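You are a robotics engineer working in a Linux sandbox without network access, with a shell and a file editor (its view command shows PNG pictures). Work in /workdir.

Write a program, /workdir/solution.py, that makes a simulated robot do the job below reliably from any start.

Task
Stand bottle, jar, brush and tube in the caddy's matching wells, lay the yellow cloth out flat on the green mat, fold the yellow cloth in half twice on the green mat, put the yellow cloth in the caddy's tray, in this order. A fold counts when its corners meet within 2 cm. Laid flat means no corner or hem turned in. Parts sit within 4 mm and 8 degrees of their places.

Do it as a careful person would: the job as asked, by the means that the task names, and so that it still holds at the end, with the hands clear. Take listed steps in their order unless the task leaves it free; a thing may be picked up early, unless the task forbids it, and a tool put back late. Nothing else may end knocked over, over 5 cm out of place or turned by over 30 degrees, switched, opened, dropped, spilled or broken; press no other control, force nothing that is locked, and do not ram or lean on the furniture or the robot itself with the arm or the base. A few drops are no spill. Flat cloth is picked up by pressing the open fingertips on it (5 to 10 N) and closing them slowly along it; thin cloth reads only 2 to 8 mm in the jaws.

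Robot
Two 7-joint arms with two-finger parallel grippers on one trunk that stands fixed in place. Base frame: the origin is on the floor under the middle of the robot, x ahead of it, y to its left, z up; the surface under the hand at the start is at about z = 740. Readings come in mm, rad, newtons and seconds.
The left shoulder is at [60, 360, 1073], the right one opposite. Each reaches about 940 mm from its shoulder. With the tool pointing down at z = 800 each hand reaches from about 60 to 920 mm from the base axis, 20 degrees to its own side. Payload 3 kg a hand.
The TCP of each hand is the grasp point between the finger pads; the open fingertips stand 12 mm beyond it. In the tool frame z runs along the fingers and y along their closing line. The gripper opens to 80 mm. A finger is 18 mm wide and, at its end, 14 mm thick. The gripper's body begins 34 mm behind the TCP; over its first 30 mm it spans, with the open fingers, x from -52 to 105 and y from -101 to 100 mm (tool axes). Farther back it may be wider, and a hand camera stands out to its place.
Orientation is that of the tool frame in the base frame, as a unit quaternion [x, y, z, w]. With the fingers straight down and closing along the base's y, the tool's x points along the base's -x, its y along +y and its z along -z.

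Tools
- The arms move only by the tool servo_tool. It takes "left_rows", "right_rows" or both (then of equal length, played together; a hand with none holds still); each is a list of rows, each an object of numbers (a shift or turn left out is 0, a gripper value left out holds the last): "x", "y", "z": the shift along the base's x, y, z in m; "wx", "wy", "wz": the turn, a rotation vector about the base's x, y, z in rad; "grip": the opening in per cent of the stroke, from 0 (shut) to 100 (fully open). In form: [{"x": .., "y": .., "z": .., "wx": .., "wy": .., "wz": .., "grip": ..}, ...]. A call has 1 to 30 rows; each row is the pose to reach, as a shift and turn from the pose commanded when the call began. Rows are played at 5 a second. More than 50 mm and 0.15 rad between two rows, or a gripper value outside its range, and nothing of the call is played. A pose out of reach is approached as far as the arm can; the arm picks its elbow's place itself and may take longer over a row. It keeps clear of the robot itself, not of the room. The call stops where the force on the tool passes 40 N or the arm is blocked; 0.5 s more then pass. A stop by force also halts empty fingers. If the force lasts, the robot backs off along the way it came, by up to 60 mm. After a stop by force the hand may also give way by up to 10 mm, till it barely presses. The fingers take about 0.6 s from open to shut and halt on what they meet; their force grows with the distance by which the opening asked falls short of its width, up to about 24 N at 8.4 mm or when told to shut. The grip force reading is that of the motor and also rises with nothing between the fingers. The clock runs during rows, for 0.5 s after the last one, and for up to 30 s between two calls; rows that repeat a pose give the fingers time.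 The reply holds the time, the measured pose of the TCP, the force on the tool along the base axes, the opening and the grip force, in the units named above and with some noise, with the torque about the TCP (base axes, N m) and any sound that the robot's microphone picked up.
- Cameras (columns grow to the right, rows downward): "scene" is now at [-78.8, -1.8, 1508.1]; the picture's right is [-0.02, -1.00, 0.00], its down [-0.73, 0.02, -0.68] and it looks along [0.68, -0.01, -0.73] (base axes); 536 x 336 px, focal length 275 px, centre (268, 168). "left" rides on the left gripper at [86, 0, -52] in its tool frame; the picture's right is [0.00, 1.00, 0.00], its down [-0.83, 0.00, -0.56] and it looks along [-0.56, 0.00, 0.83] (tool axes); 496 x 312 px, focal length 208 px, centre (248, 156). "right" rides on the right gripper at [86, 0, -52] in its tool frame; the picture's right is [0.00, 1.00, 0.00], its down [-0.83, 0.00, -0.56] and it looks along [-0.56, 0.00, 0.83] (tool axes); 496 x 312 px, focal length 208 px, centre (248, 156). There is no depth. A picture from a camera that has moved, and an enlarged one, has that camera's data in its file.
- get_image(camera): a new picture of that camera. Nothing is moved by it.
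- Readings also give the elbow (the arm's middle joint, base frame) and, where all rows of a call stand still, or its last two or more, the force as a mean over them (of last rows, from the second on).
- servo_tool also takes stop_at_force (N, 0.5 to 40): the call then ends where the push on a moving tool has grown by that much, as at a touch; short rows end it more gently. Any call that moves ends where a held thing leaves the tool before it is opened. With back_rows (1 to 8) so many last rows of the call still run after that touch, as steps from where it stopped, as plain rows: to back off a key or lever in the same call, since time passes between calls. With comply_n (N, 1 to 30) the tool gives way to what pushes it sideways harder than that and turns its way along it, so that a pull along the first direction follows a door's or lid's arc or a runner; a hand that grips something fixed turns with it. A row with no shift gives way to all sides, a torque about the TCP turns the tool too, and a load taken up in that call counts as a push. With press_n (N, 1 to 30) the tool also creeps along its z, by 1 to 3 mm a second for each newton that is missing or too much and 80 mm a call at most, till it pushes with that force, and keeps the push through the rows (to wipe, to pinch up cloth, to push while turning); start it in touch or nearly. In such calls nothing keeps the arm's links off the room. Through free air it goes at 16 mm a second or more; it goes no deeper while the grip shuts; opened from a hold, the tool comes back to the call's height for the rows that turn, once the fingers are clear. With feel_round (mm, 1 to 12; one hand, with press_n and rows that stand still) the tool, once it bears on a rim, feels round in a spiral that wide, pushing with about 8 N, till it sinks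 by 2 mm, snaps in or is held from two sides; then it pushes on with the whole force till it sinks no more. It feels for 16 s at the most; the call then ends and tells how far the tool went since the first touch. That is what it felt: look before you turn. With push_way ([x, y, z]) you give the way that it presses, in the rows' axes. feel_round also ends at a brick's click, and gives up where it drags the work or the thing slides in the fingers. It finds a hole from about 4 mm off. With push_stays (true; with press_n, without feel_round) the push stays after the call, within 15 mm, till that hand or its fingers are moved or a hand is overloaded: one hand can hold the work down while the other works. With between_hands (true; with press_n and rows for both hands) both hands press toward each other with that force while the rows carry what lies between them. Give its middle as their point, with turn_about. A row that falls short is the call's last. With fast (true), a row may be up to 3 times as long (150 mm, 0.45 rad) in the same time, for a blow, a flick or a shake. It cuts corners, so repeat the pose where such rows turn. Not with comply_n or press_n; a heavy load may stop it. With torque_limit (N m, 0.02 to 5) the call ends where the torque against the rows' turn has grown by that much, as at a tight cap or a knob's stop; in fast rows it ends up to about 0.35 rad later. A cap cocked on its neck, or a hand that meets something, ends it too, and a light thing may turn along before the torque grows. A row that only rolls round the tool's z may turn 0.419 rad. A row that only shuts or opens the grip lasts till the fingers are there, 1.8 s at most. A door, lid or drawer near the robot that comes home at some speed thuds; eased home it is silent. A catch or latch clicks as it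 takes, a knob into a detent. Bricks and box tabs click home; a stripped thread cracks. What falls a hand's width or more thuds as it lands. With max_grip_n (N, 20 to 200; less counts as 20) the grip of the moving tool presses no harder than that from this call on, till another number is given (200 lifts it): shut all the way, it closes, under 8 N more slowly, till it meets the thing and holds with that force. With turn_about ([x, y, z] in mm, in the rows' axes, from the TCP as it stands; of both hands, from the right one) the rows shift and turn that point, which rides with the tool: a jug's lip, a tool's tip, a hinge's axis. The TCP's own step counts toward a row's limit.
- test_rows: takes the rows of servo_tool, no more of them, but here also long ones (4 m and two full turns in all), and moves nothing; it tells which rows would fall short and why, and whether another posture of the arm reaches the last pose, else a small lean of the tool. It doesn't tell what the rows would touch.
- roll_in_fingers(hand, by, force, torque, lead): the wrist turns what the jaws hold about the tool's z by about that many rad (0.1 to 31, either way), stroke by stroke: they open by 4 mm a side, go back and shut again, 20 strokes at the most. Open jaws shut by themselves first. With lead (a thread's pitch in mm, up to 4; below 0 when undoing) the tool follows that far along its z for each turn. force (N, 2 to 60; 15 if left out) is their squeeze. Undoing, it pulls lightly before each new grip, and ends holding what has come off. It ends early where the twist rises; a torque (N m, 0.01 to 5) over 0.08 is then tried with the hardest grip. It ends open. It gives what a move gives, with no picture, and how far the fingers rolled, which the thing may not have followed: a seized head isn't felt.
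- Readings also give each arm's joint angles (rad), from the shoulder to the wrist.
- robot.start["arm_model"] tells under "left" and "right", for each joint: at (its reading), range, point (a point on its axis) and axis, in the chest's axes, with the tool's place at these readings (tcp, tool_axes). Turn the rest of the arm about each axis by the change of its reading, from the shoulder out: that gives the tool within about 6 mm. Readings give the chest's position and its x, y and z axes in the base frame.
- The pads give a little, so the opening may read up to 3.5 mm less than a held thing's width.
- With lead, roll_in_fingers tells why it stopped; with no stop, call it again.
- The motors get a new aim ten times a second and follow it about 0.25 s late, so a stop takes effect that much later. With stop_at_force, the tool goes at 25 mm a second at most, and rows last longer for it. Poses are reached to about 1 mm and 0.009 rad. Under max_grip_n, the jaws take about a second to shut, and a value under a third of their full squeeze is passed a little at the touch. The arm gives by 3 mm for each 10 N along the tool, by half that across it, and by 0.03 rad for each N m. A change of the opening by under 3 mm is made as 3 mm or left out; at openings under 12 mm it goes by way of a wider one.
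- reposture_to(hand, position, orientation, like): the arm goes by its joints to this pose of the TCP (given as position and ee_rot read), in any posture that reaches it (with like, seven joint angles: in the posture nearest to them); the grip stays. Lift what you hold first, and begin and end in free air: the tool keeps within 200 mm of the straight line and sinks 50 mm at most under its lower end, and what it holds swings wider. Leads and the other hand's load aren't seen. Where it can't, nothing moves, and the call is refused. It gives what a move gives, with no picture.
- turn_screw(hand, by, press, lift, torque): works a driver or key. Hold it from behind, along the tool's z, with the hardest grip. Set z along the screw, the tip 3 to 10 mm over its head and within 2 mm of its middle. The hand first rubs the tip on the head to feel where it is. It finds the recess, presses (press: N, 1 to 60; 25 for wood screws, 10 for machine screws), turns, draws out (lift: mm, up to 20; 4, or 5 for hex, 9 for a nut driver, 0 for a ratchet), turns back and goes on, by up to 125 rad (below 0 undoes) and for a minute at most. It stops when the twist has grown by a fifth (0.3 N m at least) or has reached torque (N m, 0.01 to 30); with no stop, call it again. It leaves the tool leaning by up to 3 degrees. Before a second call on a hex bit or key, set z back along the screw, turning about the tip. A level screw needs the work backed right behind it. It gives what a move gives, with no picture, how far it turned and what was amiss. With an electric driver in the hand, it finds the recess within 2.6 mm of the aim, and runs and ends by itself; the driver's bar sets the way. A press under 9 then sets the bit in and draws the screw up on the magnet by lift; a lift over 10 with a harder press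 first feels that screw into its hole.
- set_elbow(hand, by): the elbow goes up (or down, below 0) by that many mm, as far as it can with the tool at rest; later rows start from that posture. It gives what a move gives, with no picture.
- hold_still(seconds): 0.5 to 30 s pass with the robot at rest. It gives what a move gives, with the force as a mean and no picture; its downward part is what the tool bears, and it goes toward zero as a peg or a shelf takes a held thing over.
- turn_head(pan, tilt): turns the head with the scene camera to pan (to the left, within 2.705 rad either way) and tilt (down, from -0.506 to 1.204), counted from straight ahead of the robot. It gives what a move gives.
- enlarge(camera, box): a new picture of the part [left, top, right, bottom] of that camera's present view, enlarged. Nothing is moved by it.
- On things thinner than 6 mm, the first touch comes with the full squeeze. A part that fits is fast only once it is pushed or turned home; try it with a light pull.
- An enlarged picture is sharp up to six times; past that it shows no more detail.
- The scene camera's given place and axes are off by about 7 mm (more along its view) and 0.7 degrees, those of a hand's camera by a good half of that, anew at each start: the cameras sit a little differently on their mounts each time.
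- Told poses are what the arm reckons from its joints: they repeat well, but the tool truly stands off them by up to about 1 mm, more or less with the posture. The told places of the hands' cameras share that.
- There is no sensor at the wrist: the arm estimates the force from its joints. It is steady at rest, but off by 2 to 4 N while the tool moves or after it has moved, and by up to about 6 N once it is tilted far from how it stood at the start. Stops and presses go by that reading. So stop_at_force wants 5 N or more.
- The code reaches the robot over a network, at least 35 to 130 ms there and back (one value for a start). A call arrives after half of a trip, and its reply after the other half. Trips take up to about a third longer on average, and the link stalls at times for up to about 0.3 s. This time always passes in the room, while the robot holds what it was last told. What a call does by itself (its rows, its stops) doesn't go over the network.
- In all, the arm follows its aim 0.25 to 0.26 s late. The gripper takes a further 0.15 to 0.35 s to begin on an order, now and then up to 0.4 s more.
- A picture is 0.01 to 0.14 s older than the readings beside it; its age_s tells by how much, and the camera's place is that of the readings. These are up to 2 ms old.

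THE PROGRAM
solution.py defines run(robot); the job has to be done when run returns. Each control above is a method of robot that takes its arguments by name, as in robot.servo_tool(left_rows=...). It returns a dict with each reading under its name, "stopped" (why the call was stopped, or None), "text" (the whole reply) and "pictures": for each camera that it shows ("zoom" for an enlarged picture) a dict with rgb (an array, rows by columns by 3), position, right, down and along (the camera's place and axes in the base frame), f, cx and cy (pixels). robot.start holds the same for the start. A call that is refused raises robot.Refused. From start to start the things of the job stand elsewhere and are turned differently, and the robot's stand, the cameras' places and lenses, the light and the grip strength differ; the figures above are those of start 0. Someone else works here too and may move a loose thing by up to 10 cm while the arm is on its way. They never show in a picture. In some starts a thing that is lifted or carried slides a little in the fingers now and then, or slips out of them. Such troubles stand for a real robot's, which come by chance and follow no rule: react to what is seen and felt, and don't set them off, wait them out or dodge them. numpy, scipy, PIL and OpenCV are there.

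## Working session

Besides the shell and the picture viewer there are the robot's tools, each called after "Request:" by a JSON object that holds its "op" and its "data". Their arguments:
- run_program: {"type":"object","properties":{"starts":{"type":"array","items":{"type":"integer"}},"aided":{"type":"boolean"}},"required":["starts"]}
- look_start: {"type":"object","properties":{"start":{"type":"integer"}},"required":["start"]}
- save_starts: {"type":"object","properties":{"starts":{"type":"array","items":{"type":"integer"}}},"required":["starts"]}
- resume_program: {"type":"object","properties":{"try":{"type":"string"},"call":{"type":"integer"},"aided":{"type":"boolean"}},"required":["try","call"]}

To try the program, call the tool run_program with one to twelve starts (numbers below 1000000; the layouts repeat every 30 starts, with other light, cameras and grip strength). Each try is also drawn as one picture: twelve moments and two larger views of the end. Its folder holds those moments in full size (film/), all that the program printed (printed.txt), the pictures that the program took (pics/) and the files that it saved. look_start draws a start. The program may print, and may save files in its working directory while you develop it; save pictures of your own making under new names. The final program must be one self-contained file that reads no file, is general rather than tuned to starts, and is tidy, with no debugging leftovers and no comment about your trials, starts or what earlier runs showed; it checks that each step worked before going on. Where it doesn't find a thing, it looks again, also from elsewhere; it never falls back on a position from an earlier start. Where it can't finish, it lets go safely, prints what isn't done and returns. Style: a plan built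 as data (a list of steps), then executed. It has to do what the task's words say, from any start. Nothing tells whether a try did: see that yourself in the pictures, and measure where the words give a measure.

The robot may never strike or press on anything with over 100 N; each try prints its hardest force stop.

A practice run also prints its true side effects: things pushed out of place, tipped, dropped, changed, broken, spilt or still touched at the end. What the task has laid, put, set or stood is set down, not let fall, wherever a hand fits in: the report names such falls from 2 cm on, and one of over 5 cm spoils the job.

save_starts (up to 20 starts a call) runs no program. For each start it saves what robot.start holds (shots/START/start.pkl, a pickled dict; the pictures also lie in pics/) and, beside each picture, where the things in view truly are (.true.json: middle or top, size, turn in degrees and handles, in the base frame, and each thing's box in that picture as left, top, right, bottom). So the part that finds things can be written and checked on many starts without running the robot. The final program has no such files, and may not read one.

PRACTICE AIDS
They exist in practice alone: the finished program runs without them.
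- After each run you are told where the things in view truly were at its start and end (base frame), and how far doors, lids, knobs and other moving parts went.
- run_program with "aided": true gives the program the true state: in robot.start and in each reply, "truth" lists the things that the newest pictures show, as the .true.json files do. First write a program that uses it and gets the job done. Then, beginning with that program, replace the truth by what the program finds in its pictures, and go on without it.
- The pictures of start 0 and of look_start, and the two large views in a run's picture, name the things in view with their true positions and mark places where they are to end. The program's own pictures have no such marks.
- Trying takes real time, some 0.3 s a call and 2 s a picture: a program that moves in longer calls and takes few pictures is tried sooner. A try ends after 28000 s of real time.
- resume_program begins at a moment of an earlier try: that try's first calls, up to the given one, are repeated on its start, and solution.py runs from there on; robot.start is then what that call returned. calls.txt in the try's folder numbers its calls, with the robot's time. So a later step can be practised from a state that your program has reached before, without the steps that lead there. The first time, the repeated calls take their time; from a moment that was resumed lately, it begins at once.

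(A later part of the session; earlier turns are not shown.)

```bash
cd /workdir && ls && ls src dev && wc -l src/*.py && cat src/20_see.py
```

```text
__pycache__
dev
pics
runs
shots
solution.py
src
start0
tmp
dev:
arms.py
base0.py
build.sh
chain.py
dbg.py
ed.py
ids.py
ik.py
last.sh
lib1.py
lib2.py
mock.py
mock_script.py
off.py
pads.py
pushed.py
sets.py
sheet.py
si.py
sum.py
throws.py
vo.py
vs.py
vt.py
vv.py
x_cloth.py
x_data.py
x_drop.py
x_items.py
x_lib.py
x_reach.py
x_rub.py
x_unfold.py

src:
10_base.py
20_see.py
30_items.py
40_shape.py
50_hold.py
60_fold.py
90_run.py
  373 src/10_base.py
  295 src/20_see.py
  346 src/30_items.py
  151 src/40_shape.py
  215 src/50_hold.py
  242 src/60_fold.py
   68 src/90_run.py
 1690 total
# ---------------------------------------------------------------- the things and how they look

# A tone gives the three figures of View.tones in the shade and in the light, and their spread.
GREEN = (-1.1, -0.55, -0.18), (-0.8, -0.55, -0.18), (0.75, 0.17, 0.15)
SLATE = (-0.55, -0.06, 0.08), (-0.35, -0.06, 0.08), (0.2, 0.04, 0.04)
BLUE = (-1.4, -0.3, 0.36), (-0.6, -0.44, 0.52), (0.45, 0.09, 0.09)
MILKY = (-0.9, -0.015, 0.0), (0.15, -0.01, 0.03), (0.25, 0.03, 0.03)
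AMBER = (-1.6, 0.22, -0.18), (-0.85, 0.39, -0.7), (0.35, 0.06, 0.09)
CHARCOAL = (-1.9, 0.0, 0.05), (-1.0, -0.03, 0.07), (0.25, 0.045, 0.045)
RED = (-1.5, 0.85, 0.04), (-0.7, 1.0, -0.05), (0.4, 0.22, 0.1)
BRISTLE = (-2.0, 0.16, -0.17), (-1.0, 0.17, -0.18), (0.3, 0.06, 0.07)
PALE_BLUE = (-1.0, -0.28, 0.17), (0.05, -0.22, 0.15), (0.3, 0.06, 0.04)
WHITE = (-0.5, -0.03, 0.04), (0.25, -0.01, 0.03), (0.2, 0.03, 0.03)

FLOOR, RIM = 4.0, 22.0
TRAY_HALF = 108.5
CADDY_MIDDLE, CADDY_HALF = (0.0, 35.0), (110.0, 145.0)
ROUND = np.linspace(0, 2 * np.pi, 48, endpoint=False)


@dataclass(frozen=True)
class Item:
    """A round thing. Heights count from its foot; its well is given in the tray's frame."""
    name: str
    parts: tuple        # (lower height, upper height, radius, tone), the most telling part first
    grip_height: float
    side_grips: tuple   # the heights at which it can be gripped while it lies
    sway: float         # let go with this tilt, it settles upright
    well: tuple
    well_radius: float

    @property
    def height(self):
        return max(part[1] for part in self.parts)

    @property
    def radius(self):
        return max(part[2] for part in self.parts)


BOTTLE = Item("bottle", ((73, 88, 10.3, BLUE), (0, 64, 18.0, MILKY)), 59, (54, 42, 28), 0.14, (-83.0, 145.0), 21.6)
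JAR = Item("jar", ((0, 33, 21.5, AMBER), (33, 43, 22.0, CHARCOAL)), 40, (32, 24, 16), 0.42, (-19.2, 145.0), 25.7)
BRUSH = Item("brush", ((0, 43, 13.8, RED), (52, 78, 12.0, BRISTLE)), 44, (33, 24, 14), 0.14, (41.6, 145.0), 17.7)
TUBE = Item("tube", ((0, 23, 10.7, PALE_BLUE), (23, 57, 10.7, PALE_BLUE), (57, 69, 11.0, WHITE)),
            57, (57, 46, 32, 18), 0.05, (90.6, 145.0), 14.3)
ITEMS = (BOTTLE, JAR, BRUSH, TUBE)


def circle(centre, radius):
    return np.asarray(centre, float) + radius * np.stack([np.cos(ROUND), np.sin(ROUND), 0 * ROUND], -1)[:, :len(centre)]


@dataclass
class Body:
    """An item where it stands or lies."""
    item: Item
    foot: np.ndarray
    axis: np.ndarray

    def at(self, height):
        return self.foot + height * self.axis

    @property
    def middle(self):
        return self.at(self.item.height / 2)

    @property
    def tilt(self):
        return float(np.arccos(np.clip(self.axis[2], -1, 1)))

    @property
    def stands(self):
        """Whether it stands upright on the table or the caddy's floor."""
        return self.tilt < 0.01 and self.foot[2] < TABLE + (FLOOR + RIM) / 2

    @cached_property
    def outline(self):
        turn = Rotation.from_rotvec(self.tilt * np.cross(UP, towards(heading(self.axis))))
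        return self.foot + turn.apply(np.vstack([circle(height * UP, radius)[::3]
                                                 for *ends, radius, _ in self.item.parts for height in ends]))

    @property
    def bottom(self):
        return self.outline[:, 2].min() - TABLE

    def distance(self, points):
        along = (points - self.foot) @ self.axis
        aside = np.linalg.norm(np.cross(points - self.foot, self.axis), axis=-1)
        return min(np.max([aside - radius, -along, along - min(high + 9, self.item.height)], 0).min()
                   for _, high, radius, _ in self.item.parts)

    def carried(self, start, end):
        """Where it gets to in a hand that goes from one pose to the other."""
        turn = rotation(end) * rotation(start).inv()
        return Body(self.item, end[:3] + turn.apply(self.foot - start[:3]), turn.apply(self.axis))


def best_cell(score):
    """The column and row of the highest score, and that score."""
    row, column = np.unravel_index(np.argmax(score), score.shape)
    return (column, row), float(score[row, column])


def find_mat(view):
    """The frame of the mat, with u along its length to the robot's right, and its half length and width."""
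    grid = Grid(Frame(np.array([700.0, 0.0]), 0.0), 800, 2.0)
    green = ndimage.binary_opening(view.sample(view.likeness(GREEN), grid.points(0)) > 0.1, np.ones((3, 3)))
    patch = largest_patch(ndimage.binary_closing(green, np.ones((5, 5))))
    if patch.sum() * grid.cell ** 2 < 1e5:
        raise Setback("the green mat is not in sight")
    middle, size, degrees = cv2.minAreaRect(np.argwhere(patch)[:, ::-1].astype(np.float32))
    angle = np.radians(degrees) + (np.pi / 2 if size[1] > size[0] else 0)
    return Frame(grid.place(middle), angle % np.pi - np.pi), np.sort(size)[::-1] * grid.cell / 2


def spot_caddy(view, near):
    """Roughly where the caddy's grey floor shows."""
    grid = Grid(Frame(near, 0.0), 750, 5.0)
    cell, _ = best_cell(cv2.blur(view.sample(view.likeness(SLATE), grid.points(FLOOR)), (35, 35)))
    return grid.place(cell)


def rim_lines(view, grid):
    """Thin light lines at the height of the caddy's rims."""
    points = grid.points(RIM)
    light = view.sample(np.ascontiguousarray(view.tones[..., 0]), points)
    lines = cv2.GaussianBlur(light, (0, 0), 0.6 / grid.cell) - cv2.GaussianBlur(light, (0, 0), 2.5 / grid.cell)
    return np.tanh(lines / 0.12) * ndimage.binary_erosion(view.shows(points), iterations=int(3 / grid.cell))


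def caddy_rims():
    side = np.linspace(-TRAY_HALF, TRAY_HALF, 48)
    edges = [np.c_[side, np.full(48, sign * TRAY_HALF)] for sign in (-1, 1)]
    return np.vstack(edges + [edge[:, ::-1] for edge in edges] + [circle(i.well, i.well_radius) for i in ITEMS])


def turned(points, angle):
    return points @ np.array([[np.cos(angle), np.sin(angle)], [-np.sin(angle), np.cos(angle)]])


def line_strength(lines, grid, points):
    cells = (points - grid.steps[0]) / grid.cell
    return ndimage.map_coordinates(lines, [cells[:, 1], cells[:, 0]], order=1).mean()


def climb(score, start, steps):
    simplex = np.vstack([start, start + np.diag(steps)])
    result = optimize.minimize(lambda x: -score(x), start, method="Nelder-Mead",
                               options={"initial_simplex": simplex, "xatol": 0.002, "fatol": 1e-4})
    return result.x, -result.fun


def find_caddy(view, near):
    """The frame of the caddy's tray, with v towards the wells."""
    grid, rims = Grid(Frame(near, 0.0), 400, 1.0), caddy_rims()
    lines = rim_lines(view, grid)
    broad = cv2.resize(cv2.GaussianBlur(np.maximum(lines, 0), (0, 0), 1.5), (267, 267), interpolation=cv2.INTER_AREA)
    broad -= cv2.GaussianBlur(broad, (0, 0), 3)
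    guesses = []
    for angle in np.radians(np.arange(0, 360, 1.5)):
        kernel = np.zeros((141, 141), np.float32)
        cells = np.round(turned(rims, angle) / 3 + 70).astype(int)
        np.add.at(kernel, (cells[:, 1], cells[:, 0]), 1.0)
        cell, score = best_cell(cv2.filter2D(broad, -1, kernel, borderType=cv2.BORDER_CONSTANT))
        guesses.append((score, 3.0 * cell[0] - 399, 3.0 * cell[1] - 399, angle))
    fits = [climb(lambda x: line_strength(lines, grid, turned(rims, x[2]) + x[:2]), np.array(guess[1:]), [1.5, 1.5, 0.01])
            for guess in sorted(guesses)[-6:]]
    (u, v, angle), strength = max(fits, key=lambda fit: fit[1])
    log("caddy", u, v, angle, strength)  #D
    if strength < 0.17:
        raise Setback("the caddy is not in sight")
    return Frame(grid.frame.at(u, v), wrapped(angle))


def find_well(view, item, caddy, bodies):
    """The middle of the item's well, from the rims around it that the bodies leave in sight."""
    for body in bodies:
        view.hide(body.outline)
    grid = Grid(Frame(caddy.at(*item.well), caddy.angle), 130, 0.5)
    lines = rim_lines(view, grid)
    rims = caddy_rims() - item.well
    rims = rims[np.linalg.norm(rims, axis=1) < 105]
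    shown = view.shows(grid.frame.at(*rims.T[:, None], RIM)).mean()
    start = max((np.array([u, v, 0.0]) for u in range(-8, 9) for v in range(-8, 9)),
                key=lambda x: line_strength(lines, grid, rims + x[:2]))
    fit, strength = climb(lambda x: line_strength(lines, grid, turned(rims, x[2]) + x[:2]), start, [0.5, 0.5, 0.01])
    log("well", item.name, fit, strength, shown)  #D
    if strength < 0.42 * shown:
        raise Setback(f"the well of the {item.name} is not where it was")
    return grid.frame.at(*fit[:2], FLOOR)


class Finder:
    """Finds an item in pictures by its tones and edges. A guess is the item's middle followed by its axis."""

    LEAST_SCORE = 0.17

    def __init__(self, item, views):
        self.item, self.views = item, views
        self.fits = [[np.minimum(1.5 * view.likeness(tone), 1) * (1 - view.hidden) for *_, tone in item.parts]
                     for view in views]
        self.faces, edges = [], []
        ring = circle(np.zeros(3), 1.0)
        for low, high, radius, _ in item.parts:
            face = [(radius * way + h * UP, way) for way in ring[[-8, -4, 0, 4, 8]] for h in np.linspace(low + 2, high - 2, 5)]
            edges += [(radius * way + h * UP, way, 0 * UP) for way in ring[12::24] for h in np.arange(low + 2, high, 6)]
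            for end, outward in ((0, -UP), (item.height, UP)):
                if end in (low, high):
                    face += [(share * radius * way + end * UP, outward * 2 * radius / (high - low))
                             for way in ring[::6] for share in (0.45, 0.85)]
                    edges += [(radius * way + end * UP, way, outward) for way in ring[::3]]
            self.faces.append(np.swapaxes(face, 0, 1))
        self.edges = np.swapaxes(edges, 0, 1)

    def anywhere(self, near, half):
        """The item as it stands or lies about that place, or None."""
        rng = np.random.default_rng(0)
        low, high, *_ = self.item.parts[0]
        peaks, axes = self._peaks(near, half), unit(rng.normal(size=(6000, 3)))
        middles = (rng.choice(peaks, len(axes), p=[0.6, 0.25, 0.15]) + axes * (self.item.height - low - high) / 2
                   + rng.normal(size=axes.shape) * self.item.radius / 2.5)
        free, free_score = self._improve(np.c_[middles, axes], [5, 5, 5, 0.25, 0.25, 0.25])
        guesses = [self._upright_guesses(near, 160), self._upright_guesses(peaks[0], 30), np.r_[free.middle, UP]]
        upright, upright_score = self._improve(np.vstack(guesses), [4, 4, 4, 0, 0, 0])
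        log(" found", self.item.name, free.middle, round(np.degrees(free.tilt)), round(np.degrees(heading(free.axis))), free_score, "up", upright.foot, upright_score / free_score, true(self.item.name))  #D
        if max(free_score, upright_score) < self.LEAST_SCORE:
            return None
        return upright if upright_score > 0.88 * free_score else free

    def standing(self, foot):
        """The item, to a millimetre, by its edges alone, if it stands within a centimetre of that foot; or None."""
        grid = Grid(Frame(foot, 0.0), 10, 0.4)
        middles = grid.points(foot[2] - TABLE + self.item.height / 2).reshape(-1, 3)
        contrast = self._shares(np.c_[middles, np.tile(UP, (len(middles), 1))])[-1]
        cell, _ = best_cell(ndimage.gaussian_filter(contrast.reshape(len(grid.steps), -1), 1.5))
        body = Body(self.item, grid.place(cell, foot[2] - TABLE), UP)
        log(" stands", self.item.name, body.middle, self._scores(np.r_[body.middle, UP][None])[0], true(self.item.name))  #D
        return body if self._scores(np.r_[body.middle, UP][None])[0] > self.LEAST_SCORE else None

    def _upright_guesses(self, near, half):
        middles = Grid(Frame(near, 0.0), half, 5.0).points(FLOOR + self.item.height / 2).reshape(-1, 3)
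        return np.c_[middles, np.tile(UP, (len(middles), 1))]

    def _peaks(self, near, half):
        """The three places in the room where all pictures show most of the first part's tone."""
        grid, heights = Grid(Frame(near, 0.0), half, 4.0), np.arange(8, 112, 6)
        room = np.array([cv2.GaussianBlur(sum(view.sample(fits[0], grid.points(height))
                                              for view, fits in zip(self.views, self.fits)), (0, 0), self.item.parts[0][2] / 8)
                         for height in heights])
        peaks = np.argwhere(room == ndimage.maximum_filter(room, 9))
        peaks = peaks[np.argsort(-room[tuple(peaks.T)])[:3]]
        return grid.place(peaks[:, :0:-1], heights[peaks[:, 0]])

    def _improve(self, guesses, spread):
        """Varies the best guesses less and less; gives the body of the very best one and its score."""
        rng = np.random.default_rng(0)
        for share in 0.75 ** np.arange(10):
            best = guesses[np.argsort(-self._scores(guesses))[:24]]
            guesses = np.vstack([best, np.repeat(best, 20, 0) + share * rng.normal(0, spread, (20 * len(best), 6))])
            guesses[:, 3:] = unit(guesses[:, 3:])
        scores = self._scores(guesses)
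        middle, axis = guesses[np.argmax(scores)].reshape(2, 3)
        return Body(self.item, middle - self.item.height / 2 * axis, axis), scores.max()

    def _scores(self, guesses):
        middles, axes = guesses[:, :3], guesses[:, 3:]
        telling, *others, edges = self._shares(guesses)
        bottoms = (middles[:, 2] - TABLE - np.abs(axes[:, 2]) * self.item.height / 2
                   - np.hypot(axes[:, 0], axes[:, 1]) * self.item.radius)
        resting = np.exp(-np.abs(bottoms - np.clip(bottoms, -6, RIM + 4)) / 20)
        return (telling + 0.2) ** 0.7 * np.prod(np.add(others, 0.2), 0) ** 0.5 * edges ** 1.5 * resting

    def _shares(self, guesses):
        sums = sum(self._evidence(view, fits, guesses[:, :3], guesses[:, 3:]) for view, fits in zip(self.views, self.fits))
        return sums[:, 0] / (sums[:, 1] + 1e-6)

    def _evidence(self, view, fits, middles, axes):
        """For each part's tone and for the edges: what speaks for each guess in one picture, and how much could."""
        feet, eye = (middles - self.item.height / 2 * axes)[:, None], unit(view.position - middles)
        side = unit(np.cross(axes, eye))
        frames = np.stack([np.cross(side, axes), side, axes], 1)
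        facing = (frames @ eye[..., None])[..., 0]
        evidence = []
        for (points, normals), fit in zip(self.faces, fits):
            weights, points = np.maximum(facing @ normals.T, 0), feet + points @ frames
            evidence.append((weights * view.sample(fit, points), weights * (0.3 + 0.7 * view.shows(points))))
        points, sideways, endways = self.edges
        weights, points = (facing @ sideways.T) * (facing @ endways.T) <= 0, feet + points @ frames
        step = max(1.0, 1.3 * np.linalg.norm(view.position - middles[0]) / view.focal) * unit(sideways + endways) @ frames
        change = (view.sample(view.tones, points + step) - view.sample(view.tones, points - step)) * [1, 2, 2]
        contrast, shown = np.minimum(np.linalg.norm(change, axis=-1), 1) ** 0.5, view.shows(points)
        evidence.append((weights * shown * contrast, weights * (0.3 + 0.7 * shown)))
        return np.array([np.sum(pair, -1) for pair in evidence])
```

```bash
cd /workdir && cat src/10_base.py
```

```text
"""Stands four things in a caddy's wells, then spreads a cloth on a mat, folds it twice and lays it in the tray.

Lengths are in mm and angles in rad, in the base frame. A pose is (x, y, z, lean x, lean y, yaw): the fingers
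point down, are turned by the yaw (0: closing along y, camera towards the robot) and then lean that way.
"""
from contextlib import suppress
from dataclasses import dataclass, replace
from functools import cached_property, partial
from itertools import islice, product
from typing import Callable

import cv2
import numpy as np
from scipy import ndimage, optimize
from scipy.spatial.transform import Rotation

LEFT, RIGHT = "left", "right"
HANDS = (LEFT, RIGHT)
OTHER = {LEFT: RIGHT, RIGHT: LEFT}
UP = np.array([0.0, 0.0, 1.0])
TABLE = 740.0
FINGERTIP = 12.0
STROKE = 80.0
SHOULDER = {LEFT: np.array([60.0, 360.0, 1073.0]), RIGHT: np.array([60.0, -360.0, 1073.0])}
PARKING = {LEFT: (450.0, 400.0, 1050.0), RIGHT: (480.0, -450.0, 1050.0)}
YAW_RANGE = {LEFT: (-3.45, 1.9), RIGHT: (-1.9, 3.45)}
FINGERS_DOWN = Rotation.from_quat([0, 1, 0, 0])


class Setback(Exception):
    """A step went otherwise than meant; it may be tried again."""


# ---------------------------------------------------------------- geometry

def unit(vector):
    return np.asarray(vector, float) / (np.linalg.norm(vector, axis=-1, keepdims=True) + 1e-9)


def heading(vector):
    return float(np.arctan2(vector[1], vector[0]))


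def towards(angle):
    return np.array([np.cos(angle), np.sin(angle), 0.0])


def wrapped(angle):
    return (angle + np.pi) % (2 * np.pi) - np.pi


def level(point, z):
    return np.array([point[0], point[1], z], float)


def apart(a, b):
    """The distance of two points as seen from above."""
    return float(np.hypot(a[0] - b[0], a[1] - b[1]))


def pose(point, yaw, lean=0.0, lean_heading=0.0):
    return np.r_[point, lean * towards(lean_heading)[:2], yaw]


def shifted(p, shift):
    return np.r_[p[:3] + shift, p[3:]]


def rotation(p):
    return Rotation.from_rotvec([p[4], -p[3], 0]) * Rotation.from_euler("z", p[5]) * FINGERS_DOWN


def bearing(hand, point):
    return heading(np.asarray(point)[:2] - SHOULDER[hand][:2])


def within_reach(hand, p, spare=19.0):
    """The wrist lies 207 mm behind the TCP and 88 mm to its side, at most 719 mm from the shoulder."""
    axis = rotation(p).apply(UP)
    arm = p[:3] - 207 * axis - SHOULDER[hand]
    along = arm @ axis
    return np.hypot(np.linalg.norm(arm - along * axis) - 88, along) < 719 - spare


def reaching(hand, p):
    """The pose, with the fingers leant away from the shoulder as little as the arm needs to get there."""
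    for lean in np.arange(0, 1.2, 0.03):
        leant = p + pose(np.zeros(3), 0.0, lean, bearing(hand, p))
        if within_reach(hand, leant):
            return leant
    raise Setback(f"a place is beyond the reach of the {hand} hand")


def yaw_choices(hand, point, yaw, period=2 * np.pi):
    """The turns that equal the yaw up to the period and that the wrist can make at this point."""
    low, high = bearing(hand, point) + np.array(YAW_RANGE[hand])
    return [y for y in yaw + period * np.arange(-5, 6) if low <= y <= high]


@dataclass
class Frame:
    """A level frame: u runs along its heading, v to the left of that, heights count from the table."""
    origin: np.ndarray
    angle: float

    @property
    def u(self):
        return towards(self.angle)

    @property
    def v(self):
        return towards(self.angle + np.pi / 2)

    def at(self, u, v, height=0.0):
        u, v, height = (np.asarray(a, float)[..., None] for a in (u, v, height))
        return level(self.origin, TABLE) + u * self.u + v * self.v + height * UP

    def local(self, point):
        offset = np.asarray(point)[..., :2] - self.origin[:2]
        return np.stack([offset @ self.u[:2], offset @ self.v[:2]], -1)


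# ---------------------------------------------------------------- arms

class Arms:
    """Moves the hands along paths of poses and keeps the newest readings."""

    def __init__(self, robot):
        self.robot = robot
        self.readings = robot.start
        self.yaw = {hand: 0.0 for hand in HANDS}
        self.grip_limit = 200

    def position(self, hand):
        return np.array(self.readings[f"{hand}_position"], float)

    def rotation(self, hand):
        return Rotation.from_quat(self.readings[f"{hand}_ee_rot"])

    def width(self, hand):
        return self.readings[f"{hand}_gripper_width"]

    def squeeze(self, hand):
        return self.readings[f"{hand}_grip_force"]

    def force(self, hand):
        return np.array(self.readings[f"{hand}_wrist_force"], float)

    def height(self, hand):
        return self.position(hand)[2] - TABLE

    def span(self):
        return apart(*map(self.position, HANDS))

    def holds(self, hand):
        return self.width(hand) > 0.7 and self.squeeze(hand) > 2

    def pose(self, hand):
        axis = self.rotation(hand).apply(UP)
        p = pose(self.position(hand), 0.0, np.arccos(np.clip(-axis[2], -1, 1)), heading(axis))
        upright = Rotation.from_rotvec([-p[4], p[3], 0]) * self.rotation(hand) * FINGERS_DOWN.inv()
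        p[5] = self.yaw[hand] + wrapped(upright.as_rotvec()[2] - self.yaw[hand])
        return p

    def play(self, rows, **options):
        """One call of servo_tool; gives the reason of a stop, or None."""
        self.readings = self.robot.servo_tool(**{f"{hand}_rows": r for hand, r in rows.items()}, **options)
        trace(self, rows, options)  #D
        return self.readings["stopped"]

    def jaws(self, openings, **options):
        """Goes through the openings (mm; one or a list for each hand) without moving the arms."""
        return self.play({hand: [{"grip": float(100 * w / STROKE)} for w in np.atleast_1d(widths)]
                          for hand, widths in openings.items()}, **options)

    def rest(self, seconds):
        self.readings = self.robot.hold_still(seconds=seconds)

    def unwind(self, hand):
        """Gives an arm its plain posture back where the upper arm has rolled away from it. Only in free air."""
        if abs(self.readings[f"{hand}_joint angles"][2]) > 0.45:
            p = self.pose(hand)
            plain = [bearing(hand, p), 0.0, 0.0, 2.1, 0.0, 1.0, float(bearing(hand, p) - p[5])]
            with suppress(self.robot.Refused):
                self.readings = self.robot.reposture_to(hand=hand, position=p[:3].tolist(),
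                                                        orientation=rotation(p).as_quat().tolist(), like=plain)
            log(" unwound", hand, self.readings["time"], np.array(self.readings[f"{hand}_joint angles"]))  #D

    def move(self, paths, step=45.0, gently=False, dwell=0, opening=None, may_stop=False, **options):
        """Leads each hand through its poses, by at most step mm a row. Gives the reason of a stop, or None."""
        ways = {hand: np.vstack([self.pose(hand), np.atleast_2d(path)]) for hand, path in paths.items()}
        costs = np.max([[self._rows_needed(a, b, step) for a, b in zip(way, way[1:])] for way in ways.values()], 0)
        marks = np.r_[0, np.cumsum(costs)]
        count = int(np.ceil(marks[-1])) + (3 if gently else 0)
        speeds = np.minimum(np.minimum(np.arange(count) + 1, count - np.arange(count)), 4 if gently else 1)
        times = marks[-1] * np.r_[0, np.cumsum(speeds) / speeds.sum(), [1] * dwell]
        samples = {hand: np.stack([np.interp(times, marks, column) for column in way.T], 1)
                   for hand, way in ways.items()}
        return self.follow(samples, opening, may_stop, **options)

    def follow(self, samples, opening=None, may_stop=False, **options):
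        """Plays one row for each pose but the first, which is where the hand stands."""
        for first in range(0, max(map(len, samples.values())) - 1, 30):
            parts = {hand: np.array(poses[first:first + 31]) for hand, poses in samples.items()}
            stop = self.play({hand: [self._row(poses[0], p, (opening or {}).get(hand)) for p in poses[1:]]
                              for hand, poses in parts.items()}, **options)
            for hand, poses in parts.items():
                self._follow_yaw(hand, poses)
            if stop and may_stop:
                return stop
            if stop or not all(self._is_at(hand, poses[-1]) for hand, poses in parts.items()):
                raise Setback(stop or "an arm fell short of its aim")
        return None

    def shift(self, hands, shift, **options):
        return self.move({hand: shifted(self.pose(hand), shift) for hand in hands}, **options)

    def _is_at(self, hand, p):
        turn = (self.rotation(hand) * rotation(p).inv()).magnitude()
        return np.linalg.norm(self.position(hand) - p[:3]) < 12 and turn < 0.1

    def _follow_yaw(self, hand, poses):
        misfits = [np.linalg.norm(p[:3] - self.position(hand))
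                   + 300 * (self.rotation(hand) * rotation(p).inv()).magnitude() for p in poses]
        self.yaw[hand] = poses[int(np.argmin(misfits)), 5]

    @staticmethod
    def _rows_needed(a, b, step):
        turn = 20 * max((rotation(p + (b - a) / 20) * rotation(p).inv()).magnitude() for p in (a, (a + b) / 2, b))
        return max(np.linalg.norm(b[:3] - a[:3]) / step, turn / 0.14, 1e-3)

    @staticmethod
    def _row(start, p, opening):
        change = np.r_[(p[:3] - start[:3]) / 1000, (rotation(p) * rotation(start).inv()).as_rotvec()]
        row = dict(zip(("x", "y", "z", "wx", "wy", "wz"), map(float, change)))
        if opening is not None:
            row["grip"] = float(100 * opening / STROKE)
        return row


# ---------------------------------------------------------------- pictures

class View:
    """A picture with its camera."""

    def __init__(self, picture, shift=0.0, white=None):
        self.rgb = np.asarray(picture["rgb"], np.float32)
        self.white = self._brightest_tone() if white is None else white
        self.position = np.array(picture["position"], float) + shift
        self.axes = np.array([picture["right"], picture["down"], picture["along"]], float)
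        self.focal = picture["f"]
        self.centre = np.array([picture["cx"], picture["cy"]], float)
        self.hidden = np.zeros(self.rgb.shape[:2], np.float32)

    def _brightest_tone(self):
        light = self.rgb.sum(2)
        low, high = np.percentile(light, [85, 97])
        return np.median(self.rgb[(light >= low) & (light <= high)], 0)

    @cached_property
    def tones(self):
        """Logarithms, against white, of each pixel's lightness, of red over green and of blue over green."""
        r, g, b = np.moveaxis(np.log((cv2.GaussianBlur(self.rgb, (0, 0), 0.6) + 6) / (self.white + 6)), -1, 0)
        return np.dstack([(r + g + b) / 3, r - g, b - g]).astype(np.float32)

    def likeness(self, tone):
        """How well each pixel fits a tone, from 0 to 1."""
        shaded, lit, spread = np.array(tone, np.float32)
        offset, way = (self.tones - shaded) / spread, (lit - shaded) / spread
        nearest = np.clip(offset @ way / (way @ way), 0, 1)[..., None] * way
        return np.exp(-0.5 * ((offset - nearest) ** 2).sum(2))

    def project(self, points):
        seen = (np.asarray(points, float) - self.position) @ self.axes.T
        return self.centre + self.focal * seen[..., :2] / np.maximum(seen[..., 2:], 1.0)

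    def rays(self, pixels):
        slopes = (np.asarray(pixels, float) - self.centre) / self.focal
        return np.concatenate([slopes, np.ones_like(slopes[..., :1])], -1) @ self.axes

    def on_level(self, pixels, z):
        rays = self.rays(pixels)
        return self.position + rays * (z - self.position[2]) / rays[..., 2:]

    def sample(self, image, points, outside=0.0):
        """The image's values where a grid of points shows in it."""
        pixels = (self.project(points) - 0.5).astype(np.float32)
        return cv2.remap(image, pixels[..., 0], pixels[..., 1], cv2.INTER_LINEAR, borderValue=(outside,) * 4)

    def hide(self, points):
        """Marks what lies behind the hull of the points as not shown."""
        if ((points - self.position) @ self.axes[2]).min() > 20:
            cv2.fillConvexPoly(self.hidden, cv2.convexHull(self.project(points).astype(np.int32)), 1.0)

    def shows(self, points):
        return self.sample(self.hidden, points, outside=1.0) < 0.01


class Grid:
    """A square raster in a level frame, for pictures that are redrawn as seen from straight above."""

    def __init__(self, frame, half, cell):
        self.frame, self.cell = frame, cell
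        self.steps = np.arange(-half, half + cell / 2, cell)

    def points(self, height):
        return self.frame.at(*np.meshgrid(self.steps, self.steps), height)

    def place(self, column_row, height=0.0):
        u, v = np.moveaxis(self.steps[0] + self.cell * np.asarray(column_row, float), -1, 0)
        return self.frame.at(u, v, height)


class Cameras:
    """Takes pictures, and corrects each hand camera's place by where it sees the finger pads."""

    PADS_APART = 94.0
    PADS_MIDDLE = np.array([-2.6, 0.2, 3.6])

    def __init__(self, arms):
        self.arms = arms
        self.error = {hand: np.zeros(3) for hand in HANDS}
        self.white = {}

    def look(self, camera, around=None):
        """A picture; enlarged to the given points, if there are any."""
        shift = self.arms.rotation(camera).apply(self.error[camera]) if camera in HANDS else 0.0
        view = View(self.arms.robot.get_image(camera=camera)["pictures"][camera], shift, self.white.get(camera))
        if around is not None:
            pixels, size = view.project(around), view.rgb.shape[1::-1]
            box = np.r_[np.clip(pixels.min(0), 0, np.subtract(size, 20)), np.clip(pixels.max(0), 20, size)]
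            reply = self.arms.robot.enlarge(camera=camera, box=[int(b) for b in box])
            view = View(reply["pictures"]["zoom"], shift, view.white)
        for hand in HANDS:
            self._hide_fingers(view, hand)
        keep(self.arms, camera, view)  #D
        return view

    def calibrate(self, hand):
        """The jaws have to be open, before a ground that is lighter than the pads, with the table in view."""
        self.error[hand] = np.zeros(3)
        self.white.pop(hand, None)
        view = self.look(hand)
        light = cv2.GaussianBlur(view.rgb.max(2), (0, 0), 0.7)
        middles, areas = [], []
        for left, right in ((95, 200), (296, 400)):
            part = light[190:305, left:right]
            dark = ndimage.binary_opening(part < 1.3 * np.percentile(part, 5) + 22, np.ones((3, 3)))
            rows, columns = np.nonzero(largest_patch(dark))
            middles.append([columns.mean() + left + 0.5, rows.mean() + 190.5])
            areas.append(len(rows))
        rays = view.rays(middles)
        seen = view.position + rays.mean(0) * self.PADS_APART / np.linalg.norm(rays[0] - rays[1])
        error = self.PADS_MIDDLE - self.arms.rotation(hand).inv().apply(seen - self.arms.position(hand))
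        shapes = np.array(areas) / (middles[1][0] - middles[0][0]) ** 2
        log("error", hand, error, shapes * 1000)  #D
        if np.linalg.norm(error) > 22 or shapes.min() < 0.034 or shapes.max() > 0.05:
            raise Setback(f"the {hand} camera does not show the finger pads clearly")
        self.error[hand], self.white[hand] = error, view.white

    def _hide_fingers(self, view, hand):
        gap = self.arms.width(hand) / 2
        for side in (-1, 1):
            tip = [(x, side * (gap + y), FINGERTIP + 2) for x in (-11, 11) for y in (-2, 17)]
            root = [(x, side * (gap + y), -30) for x in (-20, 24) for y in (-2, 40)]
            view.hide(self.arms.position(hand) + self.arms.rotation(hand).apply(tip + root))


def largest_patch(mask):
    labels, count = ndimage.label(mask)
    return labels == 1 + np.argmax(np.bincount(labels.ravel(), minlength=2)[1:]) if count else mask
```

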